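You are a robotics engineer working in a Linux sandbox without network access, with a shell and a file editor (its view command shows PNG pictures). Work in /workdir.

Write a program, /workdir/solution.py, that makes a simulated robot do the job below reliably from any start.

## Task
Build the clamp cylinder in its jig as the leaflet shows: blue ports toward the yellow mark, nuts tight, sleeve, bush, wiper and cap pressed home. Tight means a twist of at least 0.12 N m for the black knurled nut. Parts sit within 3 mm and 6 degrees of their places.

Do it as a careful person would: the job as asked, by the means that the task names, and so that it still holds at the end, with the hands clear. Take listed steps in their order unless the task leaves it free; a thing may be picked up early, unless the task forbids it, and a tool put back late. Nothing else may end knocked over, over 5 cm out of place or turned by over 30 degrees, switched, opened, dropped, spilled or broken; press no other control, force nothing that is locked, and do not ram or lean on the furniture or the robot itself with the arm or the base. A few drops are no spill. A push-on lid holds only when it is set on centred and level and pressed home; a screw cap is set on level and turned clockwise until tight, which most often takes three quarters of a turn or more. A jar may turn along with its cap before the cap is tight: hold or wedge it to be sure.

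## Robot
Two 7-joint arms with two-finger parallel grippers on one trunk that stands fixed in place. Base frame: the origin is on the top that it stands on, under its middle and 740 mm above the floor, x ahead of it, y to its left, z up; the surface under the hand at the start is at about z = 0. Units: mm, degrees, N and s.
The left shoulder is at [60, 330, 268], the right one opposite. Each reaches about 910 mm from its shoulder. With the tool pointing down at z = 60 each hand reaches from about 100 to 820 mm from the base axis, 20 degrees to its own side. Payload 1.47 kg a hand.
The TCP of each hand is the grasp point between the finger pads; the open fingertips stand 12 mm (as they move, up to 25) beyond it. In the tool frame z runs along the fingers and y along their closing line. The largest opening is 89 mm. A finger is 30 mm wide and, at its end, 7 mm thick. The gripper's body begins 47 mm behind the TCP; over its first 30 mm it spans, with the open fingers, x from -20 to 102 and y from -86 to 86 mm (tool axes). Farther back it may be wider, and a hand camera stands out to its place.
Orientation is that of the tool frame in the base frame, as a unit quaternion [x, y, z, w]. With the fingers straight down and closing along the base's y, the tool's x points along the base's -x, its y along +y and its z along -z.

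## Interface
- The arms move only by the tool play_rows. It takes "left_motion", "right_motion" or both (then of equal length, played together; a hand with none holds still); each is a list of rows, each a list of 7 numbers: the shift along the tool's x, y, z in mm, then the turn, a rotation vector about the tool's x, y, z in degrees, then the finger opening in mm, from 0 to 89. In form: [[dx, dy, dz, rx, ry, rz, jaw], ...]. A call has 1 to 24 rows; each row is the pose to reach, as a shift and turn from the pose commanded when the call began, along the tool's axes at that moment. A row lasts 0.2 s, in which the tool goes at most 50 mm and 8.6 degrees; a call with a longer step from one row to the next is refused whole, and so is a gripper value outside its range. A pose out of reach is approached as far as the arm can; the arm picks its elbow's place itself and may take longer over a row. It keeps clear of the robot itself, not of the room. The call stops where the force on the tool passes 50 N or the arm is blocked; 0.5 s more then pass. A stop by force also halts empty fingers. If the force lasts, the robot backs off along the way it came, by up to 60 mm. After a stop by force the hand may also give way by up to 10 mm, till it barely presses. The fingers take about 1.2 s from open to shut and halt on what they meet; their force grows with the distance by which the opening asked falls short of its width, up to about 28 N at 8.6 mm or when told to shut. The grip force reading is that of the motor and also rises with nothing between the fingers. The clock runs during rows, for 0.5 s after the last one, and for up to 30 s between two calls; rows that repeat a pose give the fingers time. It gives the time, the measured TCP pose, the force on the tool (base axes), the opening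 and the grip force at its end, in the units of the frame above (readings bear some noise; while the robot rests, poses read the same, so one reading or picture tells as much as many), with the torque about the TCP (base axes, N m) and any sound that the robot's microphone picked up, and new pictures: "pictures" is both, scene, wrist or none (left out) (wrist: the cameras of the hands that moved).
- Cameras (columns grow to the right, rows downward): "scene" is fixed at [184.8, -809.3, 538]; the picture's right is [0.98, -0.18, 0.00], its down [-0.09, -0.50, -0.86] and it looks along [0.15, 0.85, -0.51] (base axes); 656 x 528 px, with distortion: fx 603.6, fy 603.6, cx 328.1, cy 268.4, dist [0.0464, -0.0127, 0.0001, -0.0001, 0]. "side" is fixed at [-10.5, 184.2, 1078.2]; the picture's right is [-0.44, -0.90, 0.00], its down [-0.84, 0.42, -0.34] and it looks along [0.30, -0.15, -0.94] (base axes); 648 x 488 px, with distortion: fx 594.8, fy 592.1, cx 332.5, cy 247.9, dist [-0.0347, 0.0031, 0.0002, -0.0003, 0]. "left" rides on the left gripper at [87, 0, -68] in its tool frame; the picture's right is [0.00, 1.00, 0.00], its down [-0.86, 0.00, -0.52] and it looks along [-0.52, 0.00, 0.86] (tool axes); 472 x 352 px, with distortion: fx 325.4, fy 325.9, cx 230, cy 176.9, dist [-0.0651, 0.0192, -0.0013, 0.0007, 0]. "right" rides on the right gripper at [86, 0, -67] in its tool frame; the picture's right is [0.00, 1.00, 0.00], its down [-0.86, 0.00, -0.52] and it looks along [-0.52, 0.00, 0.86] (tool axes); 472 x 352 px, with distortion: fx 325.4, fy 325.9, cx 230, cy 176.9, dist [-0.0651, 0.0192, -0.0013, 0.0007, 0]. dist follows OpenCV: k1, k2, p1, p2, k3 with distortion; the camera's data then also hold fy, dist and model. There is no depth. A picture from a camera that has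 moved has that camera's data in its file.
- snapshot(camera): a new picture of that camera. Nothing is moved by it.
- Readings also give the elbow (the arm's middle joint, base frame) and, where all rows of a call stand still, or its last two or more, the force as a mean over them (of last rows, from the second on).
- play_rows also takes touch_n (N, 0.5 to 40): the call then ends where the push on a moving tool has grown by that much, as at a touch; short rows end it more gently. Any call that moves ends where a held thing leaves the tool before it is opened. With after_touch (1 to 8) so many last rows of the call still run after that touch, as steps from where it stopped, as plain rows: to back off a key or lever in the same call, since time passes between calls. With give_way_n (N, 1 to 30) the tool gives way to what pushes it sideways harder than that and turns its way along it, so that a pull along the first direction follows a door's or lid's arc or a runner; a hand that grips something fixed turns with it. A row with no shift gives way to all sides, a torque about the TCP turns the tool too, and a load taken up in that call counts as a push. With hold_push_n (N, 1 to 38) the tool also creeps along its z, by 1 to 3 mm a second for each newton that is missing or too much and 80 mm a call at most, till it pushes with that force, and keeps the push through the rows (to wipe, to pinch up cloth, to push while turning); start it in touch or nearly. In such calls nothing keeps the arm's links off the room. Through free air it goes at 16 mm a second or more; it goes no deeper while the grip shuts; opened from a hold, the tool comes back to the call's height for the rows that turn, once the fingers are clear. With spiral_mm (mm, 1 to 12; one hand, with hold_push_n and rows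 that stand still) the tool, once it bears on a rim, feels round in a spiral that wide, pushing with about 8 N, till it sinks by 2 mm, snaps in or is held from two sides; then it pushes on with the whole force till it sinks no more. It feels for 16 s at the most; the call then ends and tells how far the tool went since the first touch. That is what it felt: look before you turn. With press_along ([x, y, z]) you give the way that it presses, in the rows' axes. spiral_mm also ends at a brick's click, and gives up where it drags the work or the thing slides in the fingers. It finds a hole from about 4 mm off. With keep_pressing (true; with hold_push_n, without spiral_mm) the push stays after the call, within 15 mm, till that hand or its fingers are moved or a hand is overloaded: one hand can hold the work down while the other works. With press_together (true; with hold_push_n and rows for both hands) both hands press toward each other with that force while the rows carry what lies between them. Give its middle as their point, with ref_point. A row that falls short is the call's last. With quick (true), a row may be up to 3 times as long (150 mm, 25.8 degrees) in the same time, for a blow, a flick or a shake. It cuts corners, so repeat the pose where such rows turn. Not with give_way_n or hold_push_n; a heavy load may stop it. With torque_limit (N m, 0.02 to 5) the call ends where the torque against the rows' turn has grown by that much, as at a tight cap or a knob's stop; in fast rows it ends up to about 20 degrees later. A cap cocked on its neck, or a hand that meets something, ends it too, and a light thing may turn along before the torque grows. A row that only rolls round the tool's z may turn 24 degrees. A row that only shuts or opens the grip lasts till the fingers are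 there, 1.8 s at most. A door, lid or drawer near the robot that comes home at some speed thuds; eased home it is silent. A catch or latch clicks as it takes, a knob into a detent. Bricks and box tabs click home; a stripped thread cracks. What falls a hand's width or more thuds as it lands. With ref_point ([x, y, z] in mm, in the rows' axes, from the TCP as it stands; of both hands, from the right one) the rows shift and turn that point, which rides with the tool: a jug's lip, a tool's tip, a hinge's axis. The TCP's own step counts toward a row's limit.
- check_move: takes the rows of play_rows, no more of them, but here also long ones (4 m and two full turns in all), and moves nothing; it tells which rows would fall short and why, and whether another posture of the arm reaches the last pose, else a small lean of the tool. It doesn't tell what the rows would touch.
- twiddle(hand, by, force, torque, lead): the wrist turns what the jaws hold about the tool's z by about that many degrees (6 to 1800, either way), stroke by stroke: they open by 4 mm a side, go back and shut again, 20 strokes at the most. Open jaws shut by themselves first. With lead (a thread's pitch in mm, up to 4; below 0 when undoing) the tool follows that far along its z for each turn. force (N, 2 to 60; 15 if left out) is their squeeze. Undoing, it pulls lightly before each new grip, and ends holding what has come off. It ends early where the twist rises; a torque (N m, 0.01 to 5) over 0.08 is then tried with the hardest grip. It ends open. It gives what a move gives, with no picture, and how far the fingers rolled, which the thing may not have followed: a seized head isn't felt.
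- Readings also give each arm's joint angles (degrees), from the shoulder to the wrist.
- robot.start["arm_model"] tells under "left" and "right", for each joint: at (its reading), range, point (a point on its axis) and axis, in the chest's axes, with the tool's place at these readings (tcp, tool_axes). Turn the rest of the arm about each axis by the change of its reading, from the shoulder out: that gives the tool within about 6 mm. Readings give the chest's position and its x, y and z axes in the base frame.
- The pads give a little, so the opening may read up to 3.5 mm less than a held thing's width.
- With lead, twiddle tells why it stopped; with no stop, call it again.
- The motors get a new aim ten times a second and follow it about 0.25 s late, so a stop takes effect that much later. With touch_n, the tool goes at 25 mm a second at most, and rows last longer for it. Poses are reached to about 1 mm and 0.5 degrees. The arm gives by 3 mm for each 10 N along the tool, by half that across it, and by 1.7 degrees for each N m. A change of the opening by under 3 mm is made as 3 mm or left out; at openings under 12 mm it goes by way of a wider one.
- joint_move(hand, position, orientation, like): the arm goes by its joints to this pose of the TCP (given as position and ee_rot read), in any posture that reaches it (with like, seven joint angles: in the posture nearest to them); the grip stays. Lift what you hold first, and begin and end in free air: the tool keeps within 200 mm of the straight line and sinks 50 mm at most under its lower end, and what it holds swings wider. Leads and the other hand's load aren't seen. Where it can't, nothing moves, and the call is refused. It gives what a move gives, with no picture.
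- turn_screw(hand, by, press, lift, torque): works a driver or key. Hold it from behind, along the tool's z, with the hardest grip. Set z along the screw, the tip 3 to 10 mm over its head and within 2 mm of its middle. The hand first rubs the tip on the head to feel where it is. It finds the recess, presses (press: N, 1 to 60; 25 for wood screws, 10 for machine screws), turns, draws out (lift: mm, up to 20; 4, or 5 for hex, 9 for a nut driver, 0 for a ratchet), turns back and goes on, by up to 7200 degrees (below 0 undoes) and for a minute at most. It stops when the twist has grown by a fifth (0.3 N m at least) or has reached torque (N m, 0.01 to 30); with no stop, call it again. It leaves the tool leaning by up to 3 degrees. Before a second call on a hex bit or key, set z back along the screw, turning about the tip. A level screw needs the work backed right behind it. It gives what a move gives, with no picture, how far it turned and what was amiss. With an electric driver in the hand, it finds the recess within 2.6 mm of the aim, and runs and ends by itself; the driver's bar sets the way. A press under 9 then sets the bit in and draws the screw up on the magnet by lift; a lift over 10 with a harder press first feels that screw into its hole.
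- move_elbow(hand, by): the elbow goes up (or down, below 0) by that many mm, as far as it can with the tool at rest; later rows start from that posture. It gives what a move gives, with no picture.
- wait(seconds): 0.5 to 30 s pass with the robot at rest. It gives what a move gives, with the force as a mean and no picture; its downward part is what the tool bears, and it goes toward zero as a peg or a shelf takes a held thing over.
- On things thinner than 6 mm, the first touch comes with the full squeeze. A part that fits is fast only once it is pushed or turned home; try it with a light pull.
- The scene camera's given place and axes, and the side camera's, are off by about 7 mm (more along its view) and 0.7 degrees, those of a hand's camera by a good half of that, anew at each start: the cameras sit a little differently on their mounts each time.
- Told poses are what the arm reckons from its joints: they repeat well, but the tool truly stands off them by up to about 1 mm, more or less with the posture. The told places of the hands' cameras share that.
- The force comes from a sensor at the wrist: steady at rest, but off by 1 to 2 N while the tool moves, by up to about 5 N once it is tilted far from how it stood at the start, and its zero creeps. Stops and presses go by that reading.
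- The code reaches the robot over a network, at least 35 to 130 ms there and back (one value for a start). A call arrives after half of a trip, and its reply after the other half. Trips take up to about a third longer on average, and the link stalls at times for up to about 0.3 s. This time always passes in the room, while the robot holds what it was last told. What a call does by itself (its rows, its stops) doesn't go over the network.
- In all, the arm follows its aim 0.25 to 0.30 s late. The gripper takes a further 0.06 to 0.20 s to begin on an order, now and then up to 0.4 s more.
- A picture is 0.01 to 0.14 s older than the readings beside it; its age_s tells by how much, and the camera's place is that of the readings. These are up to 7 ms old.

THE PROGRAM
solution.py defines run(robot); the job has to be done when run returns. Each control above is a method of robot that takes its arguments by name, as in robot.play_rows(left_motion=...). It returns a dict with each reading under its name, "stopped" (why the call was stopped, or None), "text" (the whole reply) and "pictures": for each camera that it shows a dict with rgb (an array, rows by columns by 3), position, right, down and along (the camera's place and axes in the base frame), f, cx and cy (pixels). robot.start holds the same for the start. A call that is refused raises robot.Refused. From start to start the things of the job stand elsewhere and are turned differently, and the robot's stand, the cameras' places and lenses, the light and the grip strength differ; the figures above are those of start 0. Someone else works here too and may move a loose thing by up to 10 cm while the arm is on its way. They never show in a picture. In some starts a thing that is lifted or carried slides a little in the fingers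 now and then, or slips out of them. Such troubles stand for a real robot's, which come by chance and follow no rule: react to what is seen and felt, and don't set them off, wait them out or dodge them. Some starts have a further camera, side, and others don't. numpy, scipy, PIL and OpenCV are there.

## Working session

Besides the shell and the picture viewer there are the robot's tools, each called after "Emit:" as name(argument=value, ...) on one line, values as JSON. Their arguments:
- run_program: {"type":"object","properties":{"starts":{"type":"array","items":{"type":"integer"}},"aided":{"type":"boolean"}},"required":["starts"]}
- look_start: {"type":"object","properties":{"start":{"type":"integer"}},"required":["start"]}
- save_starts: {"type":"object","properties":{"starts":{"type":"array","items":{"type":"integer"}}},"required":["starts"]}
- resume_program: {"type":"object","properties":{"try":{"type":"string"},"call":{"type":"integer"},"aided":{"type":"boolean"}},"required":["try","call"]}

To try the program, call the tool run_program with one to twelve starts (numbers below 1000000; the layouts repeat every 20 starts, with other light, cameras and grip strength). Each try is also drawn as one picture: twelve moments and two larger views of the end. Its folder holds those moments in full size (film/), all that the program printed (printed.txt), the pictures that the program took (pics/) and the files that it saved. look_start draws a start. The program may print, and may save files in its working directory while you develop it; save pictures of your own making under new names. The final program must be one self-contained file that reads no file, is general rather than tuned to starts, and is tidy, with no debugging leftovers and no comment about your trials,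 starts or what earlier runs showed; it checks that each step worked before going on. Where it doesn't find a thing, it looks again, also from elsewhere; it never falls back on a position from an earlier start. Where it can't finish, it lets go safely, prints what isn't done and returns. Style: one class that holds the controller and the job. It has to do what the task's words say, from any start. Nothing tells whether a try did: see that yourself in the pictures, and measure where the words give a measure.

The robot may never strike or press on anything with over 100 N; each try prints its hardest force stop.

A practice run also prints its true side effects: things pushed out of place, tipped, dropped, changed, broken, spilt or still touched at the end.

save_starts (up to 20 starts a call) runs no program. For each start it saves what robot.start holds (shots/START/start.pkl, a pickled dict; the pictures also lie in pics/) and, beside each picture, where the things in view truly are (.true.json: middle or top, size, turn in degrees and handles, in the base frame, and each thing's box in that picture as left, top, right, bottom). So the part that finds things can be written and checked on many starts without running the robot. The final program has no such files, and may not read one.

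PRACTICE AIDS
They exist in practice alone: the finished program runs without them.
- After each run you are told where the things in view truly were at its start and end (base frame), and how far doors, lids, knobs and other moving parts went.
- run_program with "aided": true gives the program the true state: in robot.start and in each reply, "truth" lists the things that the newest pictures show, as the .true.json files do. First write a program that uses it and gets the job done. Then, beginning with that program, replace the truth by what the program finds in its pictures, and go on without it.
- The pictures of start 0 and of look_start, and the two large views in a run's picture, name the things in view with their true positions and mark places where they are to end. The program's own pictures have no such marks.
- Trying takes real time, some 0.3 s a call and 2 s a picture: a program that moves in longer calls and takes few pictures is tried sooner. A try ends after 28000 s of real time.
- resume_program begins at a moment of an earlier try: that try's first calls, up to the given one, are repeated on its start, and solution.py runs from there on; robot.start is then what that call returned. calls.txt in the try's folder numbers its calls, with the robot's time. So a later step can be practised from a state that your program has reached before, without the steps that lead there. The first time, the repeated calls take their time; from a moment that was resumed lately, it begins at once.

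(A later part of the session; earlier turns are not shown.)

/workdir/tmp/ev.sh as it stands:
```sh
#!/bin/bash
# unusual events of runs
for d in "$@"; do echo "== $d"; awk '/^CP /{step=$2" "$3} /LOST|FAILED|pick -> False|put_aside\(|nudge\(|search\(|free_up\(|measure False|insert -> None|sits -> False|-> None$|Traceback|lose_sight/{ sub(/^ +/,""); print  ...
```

Emit:
run_program(starts=[78,50,51,55,56,57,60,73], aided=true)

```text
start 78: the program ran to its end; ended at 1566 s after 869 calls; force stops 0; side effects: none; picture: runs/058_start78/film.png
truly, at the start (base frame, mm): end cover middle [494.0, -141.0, 59.0], turned 142.0 degrees; piston rod middle [282.0, 247.0, 64.0], turned -6.0 degrees; black gasket middle [197.0, -28.0, 28.0], turned -21.0 degrees; black gasket middle [275.0, -58.0, 28.0], turned -21.0 degrees; blue piston seal middle [164.0, -112.0, 29.0], turned -21.0 degrees; white guide ring middle [243.0, -142.0, 29.0], turned -21.0 degrees; dark piston plate middle [229.0, 56.0, 29.0], turned -21.0 degrees; cylinder barrel middle [637.0, 156.0, 28.0], turned -98.0 degrees; rod cover middle [751.0, 195.0, 14.0], turned -52.0 degrees; brass cushion sleeve middle [574.0, -49.0, 7.0], turned 174.0 degrees; bronze rod bush middle [618.0, -42.0, 12.0], turned 95.0 degrees; green wiper ring middle [839.0, 13.0, 30.0], turned -12.0 degrees; red thread cap middle [658.0, 79.0, 9.0], turned 57.0 degrees; black knurled nut middle [609.0, 60.0, 18.0], turned -15.0 degrees; black knurled nut middle [557.0, 145.0, 7.0], turned 47.0 degrees; black knurled nut middle [798.0, 78.0, 7.0], turned 80.0 degrees
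truly, at the end (base frame, mm): end cover middle [550.0, 50.0, 69.0], turned 0.0 degrees; piston rod middle [550.0, 50.0, 91.0], turned -23.0 degrees; black gasket middle [549.0, 50.0, 92.0], turned 81.0 degrees; black gasket middle [550.0, 50.0, 32.0], turned -100.0 degrees; blue piston seal middle [550.0, 50.0, 47.0], turned -72.0 degrees; white guide ring middle [550.0, 50.0, 53.0], turned 66.0 degrees; dark piston plate middle [550.0, 50.0, 59.0], turned -78.0 degrees; cylinder barrel middle [550.0, 50.0, 62.0], turned -82.0 degrees; rod cover middle [550.0, 50.0, 98.0], turned 0.0 degrees; brass cushion sleeve middle [550.0, 50.0, 70.0], turned 170.0 degrees; bronze rod bush middle [550.0, 50.0, 111.0], turned 110.0 degrees; green wiper ring middle [550.0, 50.0, 127.0], turned 20.0 degrees; red thread cap middle [550.0, 50.0, 151.0], turned 57.0 degrees; black knurled nut middle [528.0, 72.0, 122.0], turned 132.0 degrees; black knurled nut middle [528.0, 28.0, 122.0], turned -2.0 degrees; black knurled nut middle [572.0, 72.0, 122.0], turned 97.0 degrees
The cylinder is built.
DONE t 1565.7

start 50: the program ran to its end; ended at 1682 s after 928 calls; force stops 0; side effects: none; picture: runs/058_start50/film.png
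truly, at the start (base frame, mm): end cover middle [452.0, 129.0, 59.0], turned 139.0 degrees; piston rod middle [331.0, 156.0, 64.0], turned -71.0 degrees; black gasket middle [462.0, 361.0, 28.0], turned -88.0 degrees; black gasket middle [465.0, 277.0, 28.0], turned -88.0 degrees; blue piston seal middle [372.0, 358.0, 29.0], turned -88.0 degrees; white guide ring middle [375.0, 274.0, 29.0], turned -88.0 degrees; dark piston plate middle [552.0, 364.0, 29.0], turned -88.0 degrees; cylinder barrel middle [275.0, 46.0, 28.0], turned -5.0 degrees; rod cover middle [543.0, -100.0, 14.0], turned 158.0 degrees; brass cushion sleeve middle [536.0, 8.0, 7.0], turned -136.0 degrees; bronze rod bush middle [301.0, -88.0, 12.0], turned -131.0 degrees; green wiper ring middle [491.0, -300.0, 30.0], turned -96.0 degrees; red thread cap middle [227.0, -317.0, 9.0], turned -56.0 degrees; black knurled nut middle [228.0, -24.0, 8.0], turned -36.0 degrees; black knurled nut middle [447.0, -150.0, 8.0], turned 141.0 degrees; black knurled nut middle [405.0, -247.0, 26.0], turned 114.0 degrees
truly, at the end (base frame, mm): end cover middle [400.0, 0.0, 69.0], turned -90.0 degrees; piston rod middle [400.0, 0.0, 91.0], turned -132.0 degrees; black gasket middle [400.0, 0.0, 92.0], turned -88.0 degrees; black gasket middle [400.0, 0.0, 32.0], turned -88.0 degrees; blue piston seal middle [400.0, 0.0, 47.0], turned -91.0 degrees; white guide ring middle [400.0, 0.0, 53.0], turned -80.0 degrees; cylinder barrel middle [400.0, 0.0, 62.0], turned -65.0 degrees; rod cover middle [400.0, 0.0, 98.0], turned -91.0 degrees; brass cushion sleeve middle [400.0, 0.0, 70.0], turned -103.0 degrees; bronze rod bush middle [400.0, 0.0, 111.0], turned -122.0 degrees; green wiper ring middle [400.0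, 0.0, 127.0], turned -56.0 degrees; red thread cap middle [400.0, 0.0, 150.0], turned -26.0 degrees; black knurled nut middle [422.0, 22.0, 122.0], turned 47.0 degrees; black knurled nut middle [378.0, 22.0, 122.0], turned 12.0 degrees; black knurled nut middle [378.0, -22.0, 122.0], turned 149.0 degrees; black knurled nut middle [422.0, -22.0, 122.0], turned -56.0 degrees
The cylinder is built.
DONE t 1681.8

start 51: the program ran to its end; ended at 1586 s after 864 calls; force stops 0; side effects: none; picture: runs/058_start51/film.png
truly, at the start (base frame, mm): end cover middle [312.0, 41.0, 59.0], turned -168.0 degrees; piston rod middle [471.0, 11.0, 64.0], turned 69.0 degrees; black gasket middle [345.0, 285.0, 28.0], turned -64.0 degrees; black gasket middle [381.0, 209.0, 28.0], turned -64.0 degrees; blue piston seal middle [264.0, 246.0, 29.0], turned -64.0 degrees; white guide ring middle [300.0, 170.0, 29.0], turned -64.0 degrees; dark piston plate middle [426.0, 324.0, 29.0], turned -64.0 degrees; cylinder barrel middle [209.0, -45.0, 28.0], turned -125.0 degrees; rod cover middle [331.0, -195.0, 14.0], turned 16.0 degrees; brass cushion sleeve middle [547.0, -19.0, 7.0], turned 137.0 degrees; bronze rod bush middle [570.0, -272.0, 12.0], turned -31.0 degrees; green wiper ring middle [362.0, -394.0, 30.0], turned -89.0 degrees; red thread cap middle [236.0, -279.0, 9.0], turned -54.0 degrees; black knurled nut middle [500.0, -382.0, 8.0], turned -25.0 degrees; black knurled nut middle [528.0, -433.0, 8.0], turned 30.0 degrees; black knurled nut middle [424.0, -343.0, 8.0], turned 14.0 degrees
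truly, at the end (base frame, mm): end cover middle [400.0, -100.0, 69.0], turned -90.0 degrees; piston rod middle [400.0, -100.0, 91.0], turned 21.0 degrees; black gasket middle [400.0, -101.0, 92.0], turned 172.0 degrees; black gasket middle [400.0, -101.0, 32.0], turned -99.0 degrees; blue piston seal middle [400.0, -100.0, 47.0], turned -78.0 degrees; white guide ring middle [401.0, -100.0, 53.0], turned -102.0 degrees; dark piston plate middle [401.0, -100.0, 59.0], turned -162.0 degrees; cylinder barrel middle [400.0, -100.0, 62.0], turned -141.0 degrees; rod cover middle [400.0, -100.0, 98.0], turned -90.0 degrees; brass cushion sleeve middle [400.0, -100.0, 70.0], turned 101.0 degrees; bronze rod bush middle [400.0, -100.0, 111.0], turned 14.0 degrees; green wiper ring middle [400.0, -100.0, 127.0], turned -48.0 degrees; red thread cap middle [400.0, -100.0, 150.0], turned -40.0 degrees; black knurled nut middle [422.0, -122.0, 122.0], turned -74.0 degrees; black knurled nut middle [378.0, -122.0, 122.0], turned -82.0 degrees; black knurled nut middle [378.0, -78.0, 122.0], turned 56.0 degrees
The cylinder is built.
DONE t 1586.2

start 55: the program ran to its end; ended at 1671 s after 870 calls; force stops 0; side effects: none; picture: runs/058_start55/film.png
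truly, at the start (base frame, mm): end cover middle [511.0, 224.0, 59.0], turned 7.0 degrees; piston rod middle [181.0, 388.0, 64.0], turned 173.0 degrees; black gasket middle [434.0, 445.0, 28.0], turned -113.0 degrees; black gasket middle [402.0, 368.0, 28.0], turned -113.0 degrees; blue piston seal middle [351.0, 480.0, 29.0], turned -113.0 degrees; white guide ring middle [319.0, 402.0, 29.0], turned -113.0 degrees; dark piston plate middle [517.0, 410.0, 29.0], turned -113.0 degrees; cylinder barrel middle [178.0, 103.0, 28.0], turned 38.0 degrees; rod cover middle [323.0, -179.0, 14.0], turned -103.0 degrees; brass cushion sleeve middle [362.0, -17.0, 7.0], turned 60.0 degrees; bronze rod bush middle [412.0, 223.0, 12.0], turned -70.0 degrees; green wiper ring middle [492.0, -182.0, 30.0], turned -80.0 degrees; red thread cap middle [289.0, -309.0, 9.0], turned -129.0 degrees; black knurled nut middle [242.0, 197.0, 8.0], turned -5.0 degrees; black knurled nut middle [434.0, -176.0, 26.0], turned -15.0 degrees; black knurled nut middle [275.0, 24.0, 8.0], turned -6.0 degrees
truly, at the end (base frame, mm): end cover middle [400.0, 100.0, 69.0], turned -90.0 degrees; piston rod middle [400.0, 100.0, 91.0], turned 91.0 degrees; black gasket middle [400.0, 100.0, 92.0], turned -101.0 degrees; black gasket middle [400.0, 100.0, 32.0], turned -94.0 degrees; blue piston seal middle [400.0, 100.0, 47.0], turned -119.0 degrees; white guide ring middle [400.0, 100.0, 53.0], turned -109.0 degrees; dark piston plate middle [400.0, 100.0, 59.0], turned -109.0 degrees; cylinder barrel middle [400.0, 100.0, 62.0], turned 54.0 degrees; rod cover middle [400.0, 100.0, 98.0], turned -91.0 degrees; brass cushion sleeve middle [400.0, 100.0, 70.0], turned 98.0 degrees; bronze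 rod bush middle [400.0, 100.0, 111.0], turned -96.0 degrees; green wiper ring middle [400.0, 100.0, 127.0], turned -45.0 degrees; red thread cap middle [400.0, 100.0, 151.0], turned -40.0 degrees; black knurled nut middle [378.0, 78.0, 122.0], turned -128.0 degrees; black knurled nut middle [378.0, 122.0, 122.0], turned -155.0 degrees; black knurled nut middle [422.0, 78.0, 122.0], turned -52.0 degrees
The cylinder is built.
DONE t 1671.0

start 56: the program ran to its end; ended at 528 s after 348 calls; force stops 0; side effects: none; picture: runs/058_start56/film.png
truly, at the start (base frame, mm): end cover middle [345.0, 29.0, 59.0], turned 146.0 degrees; piston rod middle [451.0, 28.0, 64.0], turned 172.0 degrees; black gasket middle [397.0, 276.0, 28.0], turned -68.0 degrees; black gasket middle [428.0, 198.0, 28.0], turned -68.0 degrees; blue piston seal middle [313.0, 243.0, 29.0], turned -68.0 degrees; white guide ring middle [344.0, 165.0, 29.0], turned -68.0 degrees; dark piston plate middle [480.0, 309.0, 29.0], turned -68.0 degrees; cylinder barrel middle [529.0, -95.0, 28.0], turned -33.0 degrees; rod cover middle [242.0, -193.0, 14.0], turned -94.0 degrees; brass cushion sleeve middle [257.0, -432.0, 7.0], turned -45.0 degrees; bronze rod bush middle [397.0, -540.0, 12.0], turned 140.0 degrees; green wiper ring middle [400.0, -417.0, 30.0], turned -91.0 degrees; red thread cap middle [504.0, -274.0, 9.0], turned -58.0 degrees; black knurled nut middle [381.0, -230.0, 8.0], turned -159.0 degrees; black knurled nut middle [308.0, -311.0, 26.0], turned -1.0 degrees; black knurled nut middle [244.0, -96.0, 8.0], turned -142.0 degrees
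truly, at the end (base frame, mm): end cover middle [400.0, -100.0, 69.0], turned -90.0 degrees; piston rod middle [399.0, -99.0, 91.0], turned 127.0 degrees; black gasket middle [399.0, -99.0, 36.0], turned -168.0 degrees; black gasket middle [399.0, -100.0, 32.0], turned -168.0 degrees; blue piston seal middle [399.0, -100.0, 47.0], turned -110.0 degrees; white guide ring middle [400.0, -99.0, 53.0], turned -101.0 degrees; dark piston plate middle [480.0, 309.0, 29.0], turned -68.0 degrees; cylinder barrel middle [529.0, -95.0, 28.0], turned -33.0 degrees; rod cover middle [242.0, -193.0, 14.0], turned -94.0 degrees; brass cushion sleeve middle [257.0, -432.0, 7.0], turned -45.0 degrees; bronze rod bush middle [397.0, -540.0, 12.0], turned 140.0 degrees; green wiper ring middle [400.0, -417.0, 30.0], turned -91.0 degrees; red thread cap middle [504.0, -274.0, 9.0], turned -58.0 degrees; black knurled nut middle [381.0, -230.0, 8.0], turned -159.0 degrees; black knurled nut middle [308.0, -311.0, 26.0], turned -1.0 degrees; black knurled nut middle [244.0, -96.0, 8.0], turned -142.0 degrees
Stopped: the piston plate could not be put in. Not done: piston plate, sleeve, barrel, gasket, rod cover, nut, nut, nut, nut, bush, wiper, cap.
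DONE t 528.3

start 57: the program ran to its end; ended at 1759 s after 1009 calls; force stops 0; side effects: none; picture: runs/058_start57/film.png
truly, at the start (base frame, mm): end cover middle [344.0, 361.0, 59.0], turned 43.0 degrees; piston rod middle [481.0, 411.0, 64.0], turned -92.0 degrees; black gasket middle [291.0, 588.0, 28.0], turned -111.0 degrees; black gasket middle [262.0, 510.0, 28.0], turned -111.0 degrees; blue piston seal middle [207.0, 620.0, 29.0], turned -111.0 degrees; white guide ring middle [178.0, 541.0, 29.0], turned -111.0 degrees; dark piston plate middle [376.0, 557.0, 29.0], turned -111.0 degrees; cylinder barrel middle [429.0, -168.0, 28.0], turned -96.0 degrees; rod cover middle [430.0, -55.0, 14.0], turned -2.0 degrees; brass cushion sleeve middle [323.0, -192.0, 7.0], turned 149.0 degrees; bronze rod bush middle [174.0, 272.0, 12.0], turned -105.0 degrees; green wiper ring middle [320.0, -90.0, 30.0], turned -90.0 degrees; red thread cap middle [244.0, -197.0, 9.0], turned -141.0 degrees; black knurled nut middle [459.0, 283.0, 8.0], turned 107.0 degrees; black knurled nut middle [211.0, -83.0, 8.0], turned 37.0 degrees; black knurled nut middle [194.0, -123.0, 8.0], turned -46.0 degrees
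truly, at the end (base frame, mm): end cover middle [350.0, 200.0, 69.0], turned -90.0 degrees; piston rod middle [350.0, 201.0, 91.0], turned -113.0 degrees; black gasket middle [350.0, 201.0, 92.0], turned -99.0 degrees; black gasket middle [350.0, 200.0, 32.0], turned -101.0 degrees; blue piston seal middle [350.0, 200.0, 47.0], turned -113.0 degrees; white guide ring middle [350.0, 201.0, 53.0], turned -120.0 degrees; dark piston plate middle [350.0, 200.0, 59.0], turned -114.0 degrees; cylinder barrel middle [350.0, 200.0, 62.0], turned -36.0 degrees; rod cover middle [350.0, 201.0, 98.0], turned -91.0 degrees; brass cushion sleeve middle [350.0, 201.0, 70.0], turned -130.0 degrees; bronze rod bush middle [350.0, 201.0, 111.0], turned -59.0 degrees; green wiper ring middle [350.0, 201.0, 127.0], turned -31.0 degrees; red thread cap middle [350.0, 201.0, 150.0], turned 118.0 degrees; black knurled nut middle [328.0, 178.0, 122.0], turned -106.0 degrees; black knurled nut middle [328.0, 222.0, 122.0], turned 56.0 degrees; black knurled nut middle [372.0, 222.0, 122.0], turned 3.0 degrees
In doubt: the gasket did not lie flat.
The cylinder is built.
DONE t 1758.7

start 60: the program ran to its end; ended at 1807 s after 959 calls; force stops 0; side effects: none; picture: runs/058_start60/film.png
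truly, at the start (base frame, mm): end cover middle [300.0, 251.0, 59.0], turned 146.0 degrees; piston rod middle [589.0, 384.0, 13.0], turned 77.0 degrees; black gasket middle [374.0, 456.0, 28.0], turned -101.0 degrees; black gasket middle [358.0, 374.0, 28.0], turned -101.0 degrees; blue piston seal middle [286.0, 474.0, 29.0], turned -101.0 degrees; white guide ring middle [270.0, 391.0, 29.0], turned -101.0 degrees; dark piston plate middle [463.0, 439.0, 29.0], turned -101.0 degrees; cylinder barrel middle [482.0, 125.0, 28.0], turned -18.0 degrees; rod cover middle [453.0, -164.0, 14.0], turned -77.0 degrees; brass cushion sleeve middle [270.0, -333.0, 7.0], turned -102.0 degrees; bronze rod bush middle [318.0, -61.0, 12.0], turned 70.0 degrees; green wiper ring middle [320.0, -240.0, 30.0], turned -90.0 degrees; red thread cap middle [195.0, -151.0, 9.0], turned 123.0 degrees; black knurled nut middle [408.0, -292.0, 8.0], turned -137.0 degrees; black knurled nut middle [506.0, -287.0, 8.0], turned -173.0 degrees; black knurled nut middle [220.0, -350.0, 8.0], turned 81.0 degrees
truly, at the end (base frame, mm): end cover middle [350.0, 50.0, 69.0], turned -90.0 degrees; piston rod middle [350.0, 51.0, 91.0], turned 134.0 degrees; black gasket middle [351.0, 51.0, 92.0], turned 95.0 degrees; black gasket middle [350.0, 50.0, 32.0], turned -80.0 degrees; blue piston seal middle [350.0, 51.0, 47.0], turned 95.0 degrees; white guide ring middle [350.0, 51.0, 53.0], turned 58.0 degrees; dark piston plate middle [350.0, 51.0, 59.0], turned 96.0 degrees; cylinder barrel middle [350.0, 51.0, 62.0], turned 28.0 degrees; rod cover middle [350.0, 51.0, 98.0], turned -90.0 degrees; brass cushion sleeve middle [350.0, 51.0, 70.0], turned -147.0 degrees; bronze rod bush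 middle [350.0, 51.0, 111.0], turned 106.0 degrees; green wiper ring middle [350.0, 51.0, 127.0], turned -31.0 degrees; red thread cap middle [350.0, 51.0, 150.0], turned 124.0 degrees; black knurled nut middle [372.0, 72.0, 122.0], turned 6.0 degrees; black knurled nut middle [372.0, 28.0, 122.0], turned 127.0 degrees; black knurled nut middle [328.0, 28.0, 122.0], turned -108.0 degrees
The cylinder is built.
DONE t 1807.0

start 73: the program ran to its end; ended at 1767 s after 986 calls; force stops 0; side effects: none; picture: runs/058_start73/film.png
truly, at the start (base frame, mm): end cover middle [536.0, 385.0, 59.0], turned 9.0 degrees; piston rod middle [533.0, 221.0, 64.0], turned -158.0 degrees; black gasket middle [330.0, 350.0, 28.0], turned -107.0 degrees; black gasket middle [306.0, 269.0, 28.0], turned -107.0 degrees; blue piston seal middle [244.0, 376.0, 29.0], turned -107.0 degrees; white guide ring middle [219.0, 295.0, 29.0], turned -107.0 degrees; dark piston plate middle [416.0, 323.0, 29.0], turned -107.0 degrees; cylinder barrel middle [212.0, 102.0, 28.0], turned -112.0 degrees; rod cover middle [554.0, -53.0, 14.0], turned -78.0 degrees; brass cushion sleeve middle [429.0, -253.0, 7.0], turned 176.0 degrees; bronze rod bush middle [509.0, 141.0, 12.0], turned 64.0 degrees; green wiper ring middle [370.0, -190.0, 30.0], turned -90.0 degrees; red thread cap middle [253.0, -95.0, 8.0], turned 110.0 degrees; black knurled nut middle [251.0, -177.0, 8.0], turned 111.0 degrees; black knurled nut middle [513.0, 12.0, 8.0], turned 62.0 degrees; black knurled nut middle [376.0, -308.0, 8.0], turned 1.0 degrees
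truly, at the end (base frame, mm): end cover middle [400.0, 100.0, 69.0], turned -90.0 degrees; piston rod middle [400.0, 100.0, 91.0], turned -144.0 degrees; black gasket middle [399.0, 100.0, 92.0], turned -93.0 degrees; black gasket middle [400.0, 100.0, 32.0], turned -2.0 degrees; blue piston seal middle [400.0, 100.0, 47.0], turned -107.0 degrees; white guide ring middle [400.0, 100.0, 53.0], turned -94.0 degrees; dark piston plate middle [400.0, 100.0, 59.0], turned -102.0 degrees; cylinder barrel middle [400.0, 100.0, 62.0], turned -98.0 degrees; rod cover middle [399.0, 100.0, 98.0], turned -90.0 degrees; brass cushion sleeve middle [400.0, 100.0, 70.0], turned -105.0 degrees; bronze rod bush middle [399.0, 100.0, 111.0], turned 50.0 degrees; green wiper ring middle [399.0, 100.0, 127.0], turned -61.0 degrees; red thread cap middle [400.0, 100.0, 150.0], turned 9.0 degrees; black knurled nut middle [422.0, 122.0, 122.0], turned 2.0 degrees; black knurled nut middle [378.0, 78.0, 122.0], turned -131.0 degrees; black knurled nut middle [378.0, 122.0, 122.0], turned 172.0 degrees
The cylinder is built.
DONE t 1766.8
```

```bash
cd /workdir; tmp/ev.sh 058_start{78,50,51,55,57,60,73} | grep -v "nut call\] put_aside" | cut -c1-170
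```

```text
== 058_start78
[] search([549.1  50.1   0. ], fn) t41
[clear call] put_aside() t79
[gasket call] nudge(gasket@[549.9  52.9  35.4] z[-0.0, 0.13, 0.99], gasket@[549.1  50.1  32. ] z[0.0, 0.0, 1.0]) t166
[blue seal] nudge(blue seal@[548.4  48.8  53.5] z[-0.37, -0.18, 0.91], blue seal@[549.1  50.1  47. ] z[0.0, 0.0, 1.0]) t287
[blue seal] nudge(blue seal@[548.9  50.   53.2] z[-0.21, -0.14, 0.97], blue seal@[549.1  50.1  47. ] z[0.0, 0.0, 1.0]) t319
[nut call] free_up(nut@[796.8  78.1   8.6] z[0.99, -0.15, -0.0]) t1002
== 058_start50
[] search([399.3  -0.1   0. ], fn) t36
[clear call] put_aside() t72
[gasket call] nudge(gasket@[398.9  -4.2  38.4] z[-0.01, -0.2, 0.98], gasket@[399.3  -0.1  32. ] z[0.0, 0.0, 1.0]) t165
[gasket call] nudge(gasket@[399.6  -1.5  37.4] z[0.05, -0.14, 0.99], gasket@[399.3  -0.1  32. ] z[0.0, 0.0, 1.0]) t192
[blue seal] nudge(blue seal@[398.6   1.1  56.2] z[0.18, 0.41, 0.89], blue seal@[399.3  -0.1  47. ] z[0.0, 0.0, 1.0]) t304
[blue seal] nudge(blue seal@[398.7  -0.4  55. ] z[-0.02, 0.24, 0.97], blue seal@[399.3  -0.1  47. ] z[0.0, 0.0, 1.0]) t335
== 058_start51
[] search([ 400.2 -100.4    0. ], fn) t39
[gasket call] nudge(gasket@[400.4 -98.3  36.2] z[0.02, 0.15, 0.99], gasket@[ 400.2 -100.4   32. ] z[0.0, 0.0, 1.0]) t136
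[blue seal] nudge(blue seal@[398.5 -99.3  54. ] z[-0.36, 0.2, 0.91], blue seal@[ 400.2 -100.4   47. ] z[0.0, 0.0, 1.0]) t240
[blue seal] nudge(blue seal@[ 400.  -101.2   53.5] z[-0.29, 0.05, 0.96], blue seal@[ 400.2 -100.4   47. ] z[0.0, 0.0, 1.0]) t275
[nut call] measure False nut@[ 462.3 -246.1    7.9] z[0.68, 0.73, 0.01] m0.00 n60 err [38.3 96.9 -0.1]
[nut call] lose_sight_of(nut@[ 462.3 -246.1    7.9] z[0.68, 0.73, 0.01]) t584
[nut call] search([ 462.3 -246.1    7.9], fn) t584
[nut call] pick -> False cpu1.1
== 058_start55
[] search([400.4 100.1   0. ], fn) t40
[gasket call] nudge(gasket@[397.8 102.5  36.8] z[-0.07, 0.16, 0.98], gasket@[400.4 100.1  32. ] z[0.0, 0.0, 1.0]) t127
[blue seal] nudge(blue seal@[399.9 101.7  54.2] z[-0.16, 0.41, 0.9], blue seal@[400.4 100.1  47. ] z[0.0, 0.0, 1.0]) t242
== 058_start57
[] search([349.1 200.1   0. ], fn) t41
[gasket call] nudge(gasket@[347.9 203.5  35.9] z[-0.0, 0.19, 0.98], gasket@[349.1 200.1  32. ] z[0.0, 0.0, 1.0]) t123
[gasket call] nudge(gasket@[347.8 203.4  36.4] z[-0.06, 0.16, 0.98], gasket@[349.1 200.1  32. ] z[0.0, 0.0, 1.0]) t149
[gasket call] nudge(gasket@[349.7 201.9  36. ] z[0.01, 0.12, 0.99], gasket@[349.1 200.1  32. ] z[0.0, 0.0, 1.0]) t174
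[gasket call] nudge(gasket@[349.7 202.   36.3] z[0.01, 0.12, 0.99], gasket@[349.1 200.1  32. ] z[0.0, 0.0, 1.0]) t199
[gasket call] nudge(gasket@[351.4 202.8  35.7] z[0.07, 0.16, 0.99], gasket@[349.1 200.1  32. ] z[0.0, 0.0, 1.0]) t223
[blue seal] nudge(blue seal@[348.7 197.7  54.5] z[0.03, -0.45, 0.89], blue seal@[349.1 200.1  47. ] z[0.0, 0.0, 1.0]) t314
== 058_start60
[] search([350.4  50.6   0. ], fn) t38
[piston rod] come_down FAILED left [595.2 385.3 139.5]
[piston rod] pick -> False cpu0.1
[piston rod] put_aside() t154
[blue seal] nudge(blue seal@[350.1  52.   53.8] z[-0.11, 0.4, 0.91], blue seal@[350.4  50.6  47. ] z[0.0, 0.0, 1.0]) t245
[rod cover] LOST 527.3 play_rows stopped in row 2 (right hand): the held thing left the tool; the commanded pose is now the measured one rod c
[rod cover] search([ 454.6 -162.6   29.8], fn) t527
[nut call] LOST 791.2 joint_move stopped (right hand): the held thing left the tool; the commanded pose is now the measured one nut [398.1 -3
[nut call] search([385.1 -27.5 291.6], fn) t791
[nut call] LOST 1074.2 play_rows stopped in row 5 (right hand): the held thing left the tool; the commanded pose is now the measured one nut 
[nut call] search([ 221.  -350.1  189. ], fn) t1074
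== 058_start73
[] search([400.2  99.5   0. ], fn) t40
[gasket call] nudge(gasket@[402.7  96.3  36.7] z[0.15, -0.04, 0.99], gasket@[400.2  99.5  32. ] z[0.0, 0.0, 1.0]) t160
[blue seal] put_aside() t259
[blue seal] nudge(blue seal@[399.   99.8  53.9] z[-0.3, 0.09, 0.95], blue seal@[400.2  99.5  47. ] z[0.0, 0.0, 1.0]) t305
[white ring] put_aside() t362
[rod cover] sits -> False cpu0.2
[nut call] pick -> False cpu0.2
[wiper call] pick -> False cpu0.7
```

```bash
cd /workdir; sed -n 1,40p runs/058_start56/log.txt | cut -c1-200; echo ...; awk '/^install\(piston plate/{f=1} f' runs/058_start56/log.txt | head -70 | cut -c1-220
```

```text
take_stock() t0
  survey() t0
  survey -> [view0,view1,view2,view3] cpu4.7
  add_parts([view0,view1,view2,view3]) t39
    look_closer(end cover@[344.9  29.   58.3] z[0.0, 0.0, 1.0]) t39
        look 15 left 
    look_closer -> view15 cpu0.1
    measure True end cover@[345.6  28.7  58.3] z[-0.0, 0.0, 1.0] m0.79 n226 err [ 0.6 -0.3 -0.7]
  search([ 399.9 -100.7    0. ], fn) t55
clear_jig() t55
CP clear call 38 t 55.2
install(end cover) t55
CP end cover call 38 t 55.2
  fetch(end cover) t55
    orient(end cover@[345.6  28.7  58.3] z[-0.0, 0.0, 1.0]) t55
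    orient -> True cpu0.0
    choose_grasp(end cover@[345.6  28.7  58.3] z[-0.0, 0.0, 1.0], fn) t55
    choose_grasp -> grasp(left yaw101 lean0 aside0 d14.0 o80 c0.0) cpu1.8
    pick(end cover@[345.6  28.7  58.3] z[-0.0, 0.0, 1.0], grasp(left yaw101 lean0 aside0 d14.0 o80 c0.0)) t55
      look 16 left 
      measure True end cover@[345.3  28.7  58.1] z[-0.0, 0.0, 1.0] m0.81 n235 err [ 0.3 -0.3 -0.9]
      look 17 left 
      measure True end cover@[345.4  28.5  58.6] z[-0.0, 0.0, 1.0] m0.77 n287 err [ 0.4 -0.5 -0.4]
          feel->True to [345.4  28.5 100.4] t 68.9 [346.1  28.7 100.1] e [ 0.7  0.2 -0.3] F [-0.1, 0.3, 0.4] T [-0.04, -0.02, 0.0] w 79.9 
      look 18 left 
    pick -> True cpu0.2
  fetch -> True cpu2.0
  insert(end cover) t72
      look 19 left end cov[0.1, 0.7, 103.0]t0
    SLIDE end cover w 67.7 67.7 [0. 0. 0.] [0. 0. 0.]
          feel->False to [ 400.2 -100.5  108.3] t 83.7 [ 400.3 -100.4  110.2] e [ 0.1 -0.   0.9] F [-0.2, 0.5, -0.5] T [0.01, 0.02, 0.0] w 67.7 
  insert -> end cover@[ 399.9 -100.7   68.5] z[0.0, 0.0, 1.0] cpu0.1
  sits(end cover, end cover@[ 399.9 -100.7   68.5] z[0.0, 0.0, 1.0]) t87
        look 20 left end cov[0.1, 0.7, 69.0]t0
    SIGHT end cover v 20 m0.63 t0 [-0.  -0.8 -0.8] true [0.1 0.7 0.5] 0 -> (False, 0)
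  sits -> True cpu0.2
install(gasket) t95
CP gasket call 65 t 94.6
  fetch(gasket) t95
    orient(gasket@[428.4 198.2  27.6] z[-0.0, -0.0, 1.0]) t95
...
install(piston plate) t420
CP piston plate call 287 t 420.4
  fetch(piston plate) t420
    orient(piston plate@[481.6 309.7  29.1] z[0.0, 0.0, 1.0]) t420
    orient -> True cpu0.0
    choose_grasp(piston plate@[481.6 309.7  29.1] z[0.0, 0.0, 1.0], fn) t420
    move_aside(piston plate@[481.6 309.7  29.1] z[0.0, 0.0, 1.0]) t420
      choose_grasp(piston plate@[481.6 309.7  29.1] z[0.0, 0.0, 1.0], fn) t420
    move_aside -> False cpu0.5
    free_up(piston plate@[481.6 309.7  29.1] z[0.0, 0.0, 1.0]) t420
      choose_grasp(piston plate@[481.6 309.7  29.1] z[0.0, 0.0, 1.0], fn) t420
      choose_grasp -> grasp(left yaw195 lean0 aside0 d5.5 o50 c0.0) cpu2.5
      move_aside(gasket@[481.7 303.   26.5] z[-0.31, -0.18, 0.93]) t420
        choose_grasp(gasket@[481.7 303.   26.5] z[-0.31, -0.18, 0.93], fn) t420
      move_aside -> False cpu0.1
    free_up -> False cpu2.6
    is_still_there(piston plate@[481.6 309.7  29.1] z[0.0, 0.0, 1.0]) t420
      look_closer(piston plate@[481.6 309.7  29.1] z[0.0, 0.0, 1.0]) t420
          look 51 left white r[0.1, 1.7, 53.0]t0
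      look_closer -> view51 cpu0.1
      measure True piston plate@[481.  309.   28.7] z[-0.0, 0.0, 1.0] m0.83 n64 err [ 1.   0.  -0.3]
    is_still_there -> True cpu0.2
    drag(piston plate@[481.  309.   28.7] z[-0.0, 0.0, 1.0]) t432
  fetch -> False cpu3.6
  fetch(piston plate) t432
    orient(piston plate@[481.  309.   28.7] z[-0.0, 0.0, 1.0]) t432
    orient -> True cpu0.0
    choose_grasp(piston plate@[481.  309.   28.7] z[-0.0, 0.0, 1.0], fn) t432
    move_aside(piston plate@[481.  309.   28.7] z[-0.0, 0.0, 1.0]) t432
      choose_grasp(piston plate@[481.  309.   28.7] z[-0.0, 0.0, 1.0], fn) t432
    move_aside -> False cpu0.5
    free_up(piston plate@[481.  309.   28.7] z[-0.0, 0.0, 1.0]) t432
      choose_grasp(piston plate@[481.  309.   28.7] z[-0.0, 0.0, 1.0], fn) t432
      choose_grasp -> grasp(left yaw195 lean0 aside0 d5.5 o50 c0.0) cpu2.3
      move_aside(gasket@[481.7 303.   26.5] z[-0.31, -0.18, 0.93]) t432
        choose_grasp(gasket@[481.7 303.   26.5] z[-0.31, -0.18, 0.93], fn) t432
      move_aside -> False cpu0.1
    free_up -> False cpu2.4
    is_still_there(piston plate@[481.  309.   28.7] z[-0.0, 0.0, 1.0]) t432
      look_closer(piston plate@[481.  309.   28.7] z[-0.0, 0.0, 1.0]) t432
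          look 52 left white r[0.1, 1.7, 53.0]t0
      look_closer -> view52 cpu0.1
      measure True piston plate@[481.  308.9  28.9] z[-0.0, 0.0, 1.0] m0.81 n64 err [ 1.  -0.1 -0.1]
    is_still_there -> True cpu0.1
    drag(piston plate@[481.  308.9  28.9] z[-0.0, 0.0, 1.0]) t440
  fetch -> False cpu3.3
  fetch(piston plate) t440
    orient(piston plate@[481.  308.9  28.9] z[-0.0, 0.0, 1.0]) t440
    orient -> True cpu0.0
    choose_grasp(piston plate@[481.  308.9  28.9] z[-0.0, 0.0, 1.0], fn) t440
    move_aside(piston plate@[481.  308.9  28.9] z[-0.0, 0.0, 1.0]) t440
      choose_grasp(piston plate@[481.  308.9  28.9] z[-0.0, 0.0, 1.0], fn) t440
    move_aside -> False cpu0.5
    free_up(piston plate@[481.  308.9  28.9] z[-0.0, 0.0, 1.0]) t440
      choose_grasp(piston plate@[481.  308.9  28.9] z[-0.0, 0.0, 1.0], fn) t440
      choose_grasp -> grasp(left yaw195 lean0 aside0 d5.5 o50 c0.0) cpu2.5
      move_aside(gasket@[481.7 303.   26.5] z[-0.31, -0.18, 0.93]) t440
        choose_grasp(gasket@[481.7 303.   26.5] z[-0.31, -0.18, 0.93], fn) t440
      move_aside -> False cpu0.1
    free_up -> False cpu2.5
    is_still_there(piston plate@[481.  308.9  28.9] z[-0.0, 0.0, 1.0]) t440
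      look_closer(piston plate@[481.  308.9  28.9] z[-0.0, 0.0, 1.0]) t440
          look 53 left white r[0.1, 1.7, 53.0]t0
      look_closer -> view53 cpu0.1
      measure True piston plate@[481.2 309.3  28.9] z[-0.0, 0.0, 1.0] m0.83 n64 err [ 1.2  0.3 -0.1]
    is_still_there -> True cpu0.1
    drag(piston plate@[481.2 309.3  28.9] z[-0.0, 0.0, 1.0]) t446
  fetch -> False cpu3.5
  fetch(piston plate) t446
    orient(piston plate@[481.2 309.3  28.9] z[-0.0, 0.0, 1.0]) t446
```

```bash
cd /workdir; awk '/^install\(gasket/{f=1} /^install\(piston rod/{exit} f' runs/058_start56/log.txt | cut -c1-220; echo; awk '/^install\(gasket/{f=1} /^install\(piston rod/{exit} f' runs/058_start57/log.txt | cut -c1-200
```

```text
install(gasket) t95
CP gasket call 65 t 94.6
  fetch(gasket) t95
    orient(gasket@[428.4 198.2  27.6] z[-0.0, -0.0, 1.0]) t95
    orient -> True cpu0.0
    choose_grasp(gasket@[428.4 198.2  27.6] z[-0.0, -0.0, 1.0], fn) t95
    choose_grasp -> grasp(left yaw195 lean0 aside0 d7.5 o64 c0.1) cpu2.9
    pick(gasket@[428.4 198.2  27.6] z[-0.0, -0.0, 1.0], grasp(left yaw195 lean0 aside0 d7.5 o64 c0.1)) t95
      look 21 left end cov[0.1, 0.7, 69.0]t0
      measure True gasket@[428.3 197.6  28.2] z[-0.0, -0.0, 1.0] m0.95 n105 err [ 0.3 -0.4  0.2]
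      look 22 left end cov[0.1, 0.7, 69.0]t0
      measure True gasket@[428.1 197.9  27.7] z[-0.0, -0.0, 1.0] m0.96 n133 err [ 0.1 -0.1 -0.3]
          feel->True to [428.1 197.9  45.3] t 107.9 [428.6 197.4  44.5] e [ 0.5 -0.5 -0.8] F [-0.2, -0.1, 0.0] T [0.0, -0.04, 0.02] w 64.1 
    pick -> True cpu0.2
  fetch -> True cpu3.1
  insert(gasket) t111
    SLIDE gasket w 28.1 28.1 [0. 0. 0.] [0. 0. 0.]
          feel->True to [ 400.1 -100.9   83.3] t 122.4 [ 400.2 -101.1   82.8] e [ 0.1 -0.2 -0.5] F [0.4, 0.0, -0.4] T [-0.01, 0.04, 0.01] w 28.1 
  insert -> gasket@[ 399.9 -100.7   32. ] z[0.0, 0.0, 1.0] cpu0.3
  sits(gasket, gasket@[ 399.9 -100.7   32. ] z[0.0, 0.0, 1.0]) t126
        look 23 left gasket[4.1, 0.7, 37.0]t12
    SIGHT gasket v 23 m0.45 t10 [ 2.4 -3.8  4.5] true [4.1 0.7 5. ] 12 -> None
    look_for(gasket@[ 399.9 -100.7   32. ] z[0.0, 0.0, 1.0]) t131
      search([ 399.9 -100.7   32. ], fn) t131
          look 24 left gasket[4.1, 0.7, 37.0]t12
        add_parts([view24], [ 139.9 -360.7], [659.9 159.3]) t135
          look 25 left gasket[4.1, 0.7, 37.0]t12
        add_parts([view24,view25], [ 139.9 -360.7], [659.9 159.3]) t138
          look 26 left gasket[4.1, 0.7, 37.0]t12
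        add_parts([view24,view25,view26], [  79.9 -360.5], [599.9 159.5]) t139
          look 27 left gasket[4.1, 0.7, 37.0]t12
        add_parts([view24,view25,view26,view27], [ 269.9 -361. ], [789.9 159. ]) t141
          look 28 left gasket[4.1, 0.7, 37.0]t12
        add_parts([view25,view26,view27,view28], [  79.4 -560.5], [599.4 -40.5]) t143
          look 29 left gasket[4.1, 0.7, 37.0]t12
        add_parts([view26,view27,view28,view29], [  80.4 -160.5], [600.4 359.5]) t146
          look 30 left gasket[4.1, 0.7, 37.0]t12
        add_parts([view27,view28,view29,view30], [ 269.4 -561. ], [789.4 -41. ]) t148
          look 31 left gasket[4.1, 0.7, 37.0]t12
        add_parts([view28,view29,view30,view31], [ 270.4 -161. ], [790.4 359. ]) t151
          look_closer(gasket@[485.  302.2  37.8] z[-0.5, -0.59, 0.63]) t151
              look 32 left gasket[4.1, 0.7, 37.0]t12
          look_closer -> view32 cpu0.1
          measure True gasket@[481.7 303.   26.5] z[-0.31, -0.18, 0.93] m0.07 n68 err [84.7 27.  -1.5]
  sits -> False cpu4.2
  fetch(gasket) t155
    orient(gasket@[397.6 276.8  28.1] z[0.0, 0.0, 1.0]) t155
    orient -> True cpu0.0
    choose_grasp(gasket@[397.6 276.8  28.1] z[0.0, 0.0, 1.0], fn) t155
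    choose_grasp -> grasp(left yaw195 lean0 aside0 d7.5 o64 c0.1) cpu2.0
    pick(gasket@[397.6 276.8  28.1] z[0.0, 0.0, 1.0], grasp(left yaw195 lean0 aside0 d7.5 o64 c0.1)) t155
      look 33 left end cov[0.1, 0.7, 69.0]t0
      measure True gasket@[397.5 276.4  27.6] z[-0.0, -0.0, 1.0] m0.95 n105 err [ 0.5  0.4 -0.4]
      look 34 left end cov[0.1, 0.7, 69.0]t0
      measure True gasket@[397.3 276.3  27.8] z[-0.0, -0.0, 1.0] m0.96 n133 err [ 0.3  0.3 -0.2]
          feel->True to [397.3 276.3  45.5] t 166.5 [397.2 276.1  45.6] e [-0.1 -0.2  0.1] F [0.0, 0.1, -0.1] T [-0.01, -0.02, 0.02] w 63.5 
    pick -> True cpu0.2
  fetch -> True cpu2.2
  insert(gasket) t170
    SLIDE gasket w 27.5 27.5 [0. 0. 0.] [0. 0. 0.]
          feel->True to [ 400.1 -100.7   84.2] t 180.6 [ 400.4 -101.2   84.3] e [ 0.3 -0.5  0.1] F [0.0, 0.1, -0.2] T [-0.01, -0.02, 0.02] w 27.5 
  insert -> gasket@[ 399.9 -100.7   32. ] z[0.0, 0.0, 1.0] cpu0.4
  sits(gasket, gasket@[ 399.9 -100.7   32. ] z[0.0, 0.0, 1.0]) t184
        look 35 left gasket[2.1, 0.7, 41.0]t11 gasket[4.1, 0.7, 37.0]t11
    SIGHT gasket v 35 m0.57 t7 [2.7 2.8 5.6] true [4.1 0.7 5. ] 11 -> (False, 7)
    nudge(gasket@[402.6 -97.8  37.6] z[0.11, 0.0, 0.99], gasket@[ 399.9 -100.7   32. ] z[0.0, 0.0, 1.0]) t189
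      station([[[ 457.2 -100.8   48.3],arr,0,0.01],[[ 457.2 -100.8   48.3],arr,0,0.01],[[400.1 -43.4  48.3],arr,0,12.45],[[400.1 -43.4  48.3],arr,0,12.45]]) t189
      station -> {position=[ 457.  -100.8   48.3] opening=0 cost=0.51 hand=right} cpu0.2
          feel->True to [ 457.  -100.8   48.3] t 209.5 [ 456.7 -101.3   48.4] e [-0.3 -0.5  0.1] F [-0.7, -0.2, 0.5] T [0.05, -0.1, -0.03] w 0.0 
          feel->False to [ 448.5 -100.8   48.3] t 212.7 [ 449.2 -101.5   48.3] e [ 0.6 -0.5 -0.1] F [1.3, -0.3, 1.4] T [-0.02, -0.13, 0.02] w 0.0 
        look 36 right gasket[-0.9, 0.7, 40.0]t9 gasket[1.1, 0.7, 36.0]t9
    SIGHT gasket v 36 m0.50 t10 [2.  1.8 5. ] true [1.1 0.7 4. ] 9 -> (False, 10)
    nudge(gasket@[401.9 -98.8  37. ] z[0.15, -0.07, 0.99], gasket@[ 399.9 -100.7   32. ] z[0.0, 0.0, 1.0]) t222
      station([[[ 457.2 -100.8   48.3],arr,0,1.06],[[ 457.2 -100.8   48.3],arr,0,1.06],[[400.1 -43.4  48.3],arr,0,21.44],[[400.1 -43.4  48.3],arr,0,21.44]]) t222
      station -> {position=[ 457.  -100.8   48.3] opening=0 cost=1.07 hand=right} cpu0.1
          feel->True to [ 457.  -100.8   48.3] t 236.8 [ 456.9 -101.    48.2] e [-0.1 -0.2 -0.1] F [-0.6, 0.1, 0.5] T [0.01, -0.1, 0.0] w 0.0 
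          feel->True to [ 448.5 -100.8   48.3] t 238.6 [ 449.4 -100.7   48.5] e [0.9 0.1 0.2] F [0.8, -0.2, 0.5] T [-0.02, -0.15, 0.03] w 0.0 
        look 37 right gasket[-0.9, 0.7, 40.0]t8 gasket[0.1, 0.7, 36.0]t8
    SIGHT gasket v 37 m0.50 t14 [1.9 0.4 6.5] true [0.1 0.7 4. ] 8 -> (False, 14)
    nudge(gasket@[ 401.8 -100.2   38.5] z[0.24, -0.02, 0.97], gasket@[ 399.9 -100.7   32. ] z[0.0, 0.0, 1.0]) t248
      station([[[ 457.2 -100.8   48.3],arr,0,0.02],[[ 457.2 -100.8   48.3],arr,0,0.02],[[400.1 -43.4  48.3],arr,0,14.01],[[400.1 -43.4  48.3],arr,0,14.01]]) t248
      station -> {position=[ 457.  -100.8   48.3] opening=0 cost=0.03 hand=right} cpu0.2
          feel->True to [ 457.  -100.8   48.3] t 261.4 [ 457.  -100.7   47.9] e [ 0.   0.1 -0.4] F [-0.6, 0.2, 0.5] T [0.0, -0.1, 0.0] w 0.0 
          feel->False to [ 448.5 -100.8   48.3] t 264.3 [ 449.3 -100.6   48.1] e [ 0.6  0.3 -0.3] F [1.6, -0.5, 0.7] T [0.01, -0.1, 0.02] w 0.0 
        look 38 right gasket[-0.9, 0.7, 36.0]t0 gasket[-0.9, -0.3, 32.0]t0
    SIGHT gasket v 38 m0.36 t1 [-0.8 -0.5  0.6] true [-0.9 -0.3  0. ] 0 -> (False, 1)
  sits -> True cpu1.7

install(gasket) t88
CP gasket call 63 t 87.5
  fetch(gasket) t88
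    orient(gasket@[261.2 509.   29. ] z[0.0, 0.0, 1.0]) t88
    orient -> True cpu0.0
    choose_grasp(gasket@[261.2 509.   29. ] z[0.0, 0.0, 1.0], fn) t88
    choose_grasp -> grasp(left yaw165 lean0 aside0 d7.5 o64 c0.9) cpu2.9
    pick(gasket@[261.2 509.   29. ] z[0.0, 0.0, 1.0], grasp(left yaw165 lean0 aside0 d7.5 o64 c0.9)) t88
      look 20 left end cov[0.9, -0.1, 69.0]t0
      measure True gasket@[261.7 508.9  28. ] z[-0.0, 0.0, 1.0] m0.95 n101 err [-0.3 -1.1  0. ]
      look 21 left end cov[0.9, -0.1, 69.0]t0
      measure True gasket@[261.8 509.2  28.3] z[-0.0, 0.0, 1.0] m0.95 n128 err [-0.2 -0.8  0.3]
          feel->True to [261.8 509.2  45.9] t 100.1 [261.8 509.5  45.5] e [ 0.   0.3 -0.4] F [0.0, -0.1, 0.0] T [-0.01, 0.0, 0.02] w 64.0 
    pick -> True cpu0.1
  fetch -> True cpu3.0
  insert(gasket) t103
    SLIDE gasket w 28.0 27.6 [0. 0. 0.] [0. 0. 0.]
          feel->True to [349.3 200.   84. ] t 114.2 [349.7 200.2  83.8] e [ 0.4  0.2 -0.2] F [0.0, -0.3, 0.1] T [0.04, 0.0, 0.02] w 27.6 
  insert -> gasket@[349.1 200.1  32. ] z[0.0, 0.0, 1.0] cpu0.3
  sits(gasket, gasket@[349.1 200.1  32. ] z[0.0, 0.0, 1.0]) t117
        look 22 left gasket[0.9, 2.9, 37.0]t11
    SIGHT gasket v 22 m0.82 t11 [-1.2  3.4  3.9] true [0.9 2.9 5. ] 11 -> (False, 11)
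    nudge(gasket@[347.9 203.5  35.9] z[-0.0, 0.19, 0.98], gasket@[349.1 200.1  32. ] z[0.0, 0.0, 1.0]) t123
      station([[[406.4 200.2  48.3],arr,0,13.35],[[406.4 200.2  48.3],arr,0,13.35],[[349.  257.4  48.3],arr,0,0.00],[[349.  257.4  48.3],arr,0,0.00]]) t123
      station -> {position=[349.1 257.3  48.3] opening=0 cost=0.24 hand=left} cpu0.1
          feel->True to [349.1 257.3  48.3] t 137.2 [349.7 257.3  48.6] e [0.6 0.  0.3] F [0.7, 0.0, 0.4] T [0.04, 0.09, -0.02] w 0.0 
          feel->False to [349.1 248.8  48.3] t 140.0 [349.4 249.8  48.3] e [ 0.2  0.8 -0.1] F [2.0, 1.0, 2.0] T [-0.03, 0.08, 0.02] w 0.0 
        look 23 left gasket[0.9, 0.9, 36.0]t9
    SIGHT gasket v 23 m0.51 t10 [-1.3  3.3  4.4] true [0.9 0.9 4. ] 9 -> (False, 10)
    nudge(gasket@[347.8 203.4  36.4] z[-0.06, 0.16, 0.98], gasket@[349.1 200.1  32. ] z[0.0, 0.0, 1.0]) t149
      station([[[406.4 200.2  48.3],arr,0,19.07],[[406.4 200.2  48.3],arr,0,19.07],[[349.  257.4  48.3],arr,0,0.59],[[349.  257.4  48.3],arr,0,0.59]]) t149
      station -> {position=[349.1 257.3  48.3] opening=0 cost=0.82 hand=left} cpu0.2
          feel->True to [349.1 257.3  48.3] t 162.3 [349.8 257.   48.4] e [ 0.7 -0.3  0.1] F [0.4, 0.0, 0.4] T [0.0, 0.05, 0.01] w 0.0 
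          feel->True to [349.1 248.8  48.3] t 165.9 [348.6 249.5  48.1] e [-0.5  0.7 -0.2] F [0.5, -0.1, 0.2] T [0.01, 0.07, -0.01] w 0.0 
        look 24 left gasket[0.9, 0.9, 36.0]t8
    SIGHT gasket v 24 m0.60 t7 [0.6 1.8 4. ] true [0.9 0.9 4. ] 8 -> (False, 7)
    nudge(gasket@[349.7 201.9  36. ] z[0.01, 0.12, 0.99], gasket@[349.1 200.1  32. ] z[0.0, 0.0, 1.0]) t174
      station([[[406.4 200.2  48.3],arr,0,12.13],[[406.4 200.2  48.3],arr,0,12.13],[[349.  257.4  48.3],arr,0,0.01],[[349.  257.4  48.3],arr,0,0.01]]) t174
      station -> {position=[349.1 257.3  48.3] opening=0 cost=0.25 hand=left} cpu0.1
          feel->True to [349.1 257.3  48.3] t 188.2 [349.4 257.   48.1] e [ 0.3 -0.3 -0.2] F [0.2, 0.0, 0.1] T [0.0, 0.04, 0.01] w 0.0 
          feel->True to [349.1 248.8  48.3] t 190.0 [349.7 248.9  48.1] e [ 0.6  0.1 -0.2] F [0.5, 0.1, 0.3] T [0.0, 0.07, -0.01] w 0.0 
        look 25 left gasket[0.9, 0.9, 36.0]t8
    SIGHT gasket v 25 m0.60 t7 [0.6 1.9 4.3] true [0.9 0.9 4. ] 8 -> (False, 7)
    nudge(gasket@[349.7 202.   36.3] z[0.01, 0.12, 0.99], gasket@[349.1 200.1  32. ] z[0.0, 0.0, 1.0]) t199
      station([[[406.4 200.2  48.3],arr,0,11.88],[[406.4 200.2  48.3],arr,0,11.88],[[349.  257.4  48.3],arr,0,0.02],[[349.  257.4  48.3],arr,0,0.02]]) t199
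      station -> {position=[349.1 257.3  48.3] opening=0 cost=0.26 hand=left} cpu0.2
          feel->True to [349.1 257.3  48.3] t 212.3 [349.3 257.3  48. ] e [ 0.2  0.  -0.3] F [0.4, -0.1, -0.2] T [-0.01, 0.07, 0.0] w 0.0 
          feel->True to [349.1 248.8  48.3] t 214.1 [349.2 249.   47.8] e [ 0.1  0.2 -0.5] F [0.5, 0.2, -0.1] T [-0.04, 0.08, 0.0] w 0.0 
        look 26 left gasket[0.9, -0.1, 36.0]t8
    SIGHT gasket v 26 m0.55 t10 [2.3 2.7 3.7] true [ 0.9 -0.1  4. ] 8 -> (False, 10)
    nudge(gasket@[351.4 202.8  35.7] z[0.07, 0.16, 0.99], gasket@[349.1 200.1  32. ] z[0.0, 0.0, 1.0]) t223
      station([[[406.4 200.2  48.3],arr,0,7.03],[[406.4 200.2  48.3],arr,0,7.03],[[349.  257.4  48.3],arr,0,0.90],[[349.  257.4  48.3],arr,0,0.90]]) t223
      station -> {position=[349.1 257.3  48.3] opening=0 cost=1.14 hand=left} cpu0.1
          feel->True to [349.1 257.3  48.3] t 236.4 [349.4 257.2  48. ] e [ 0.3 -0.1 -0.3] F [0.2, 0.3, 0.5] T [-0.01, 0.06, 0.02] w 0.0 
          feel->True to [349.1 248.8  48.3] t 238.2 [349.3 248.8  48. ] e [ 0.2  0.  -0.3] F [0.2, 0.3, 0.2] T [-0.04, 0.03, 0.02] w 0.0 
  sits -> True cpu2.3
```

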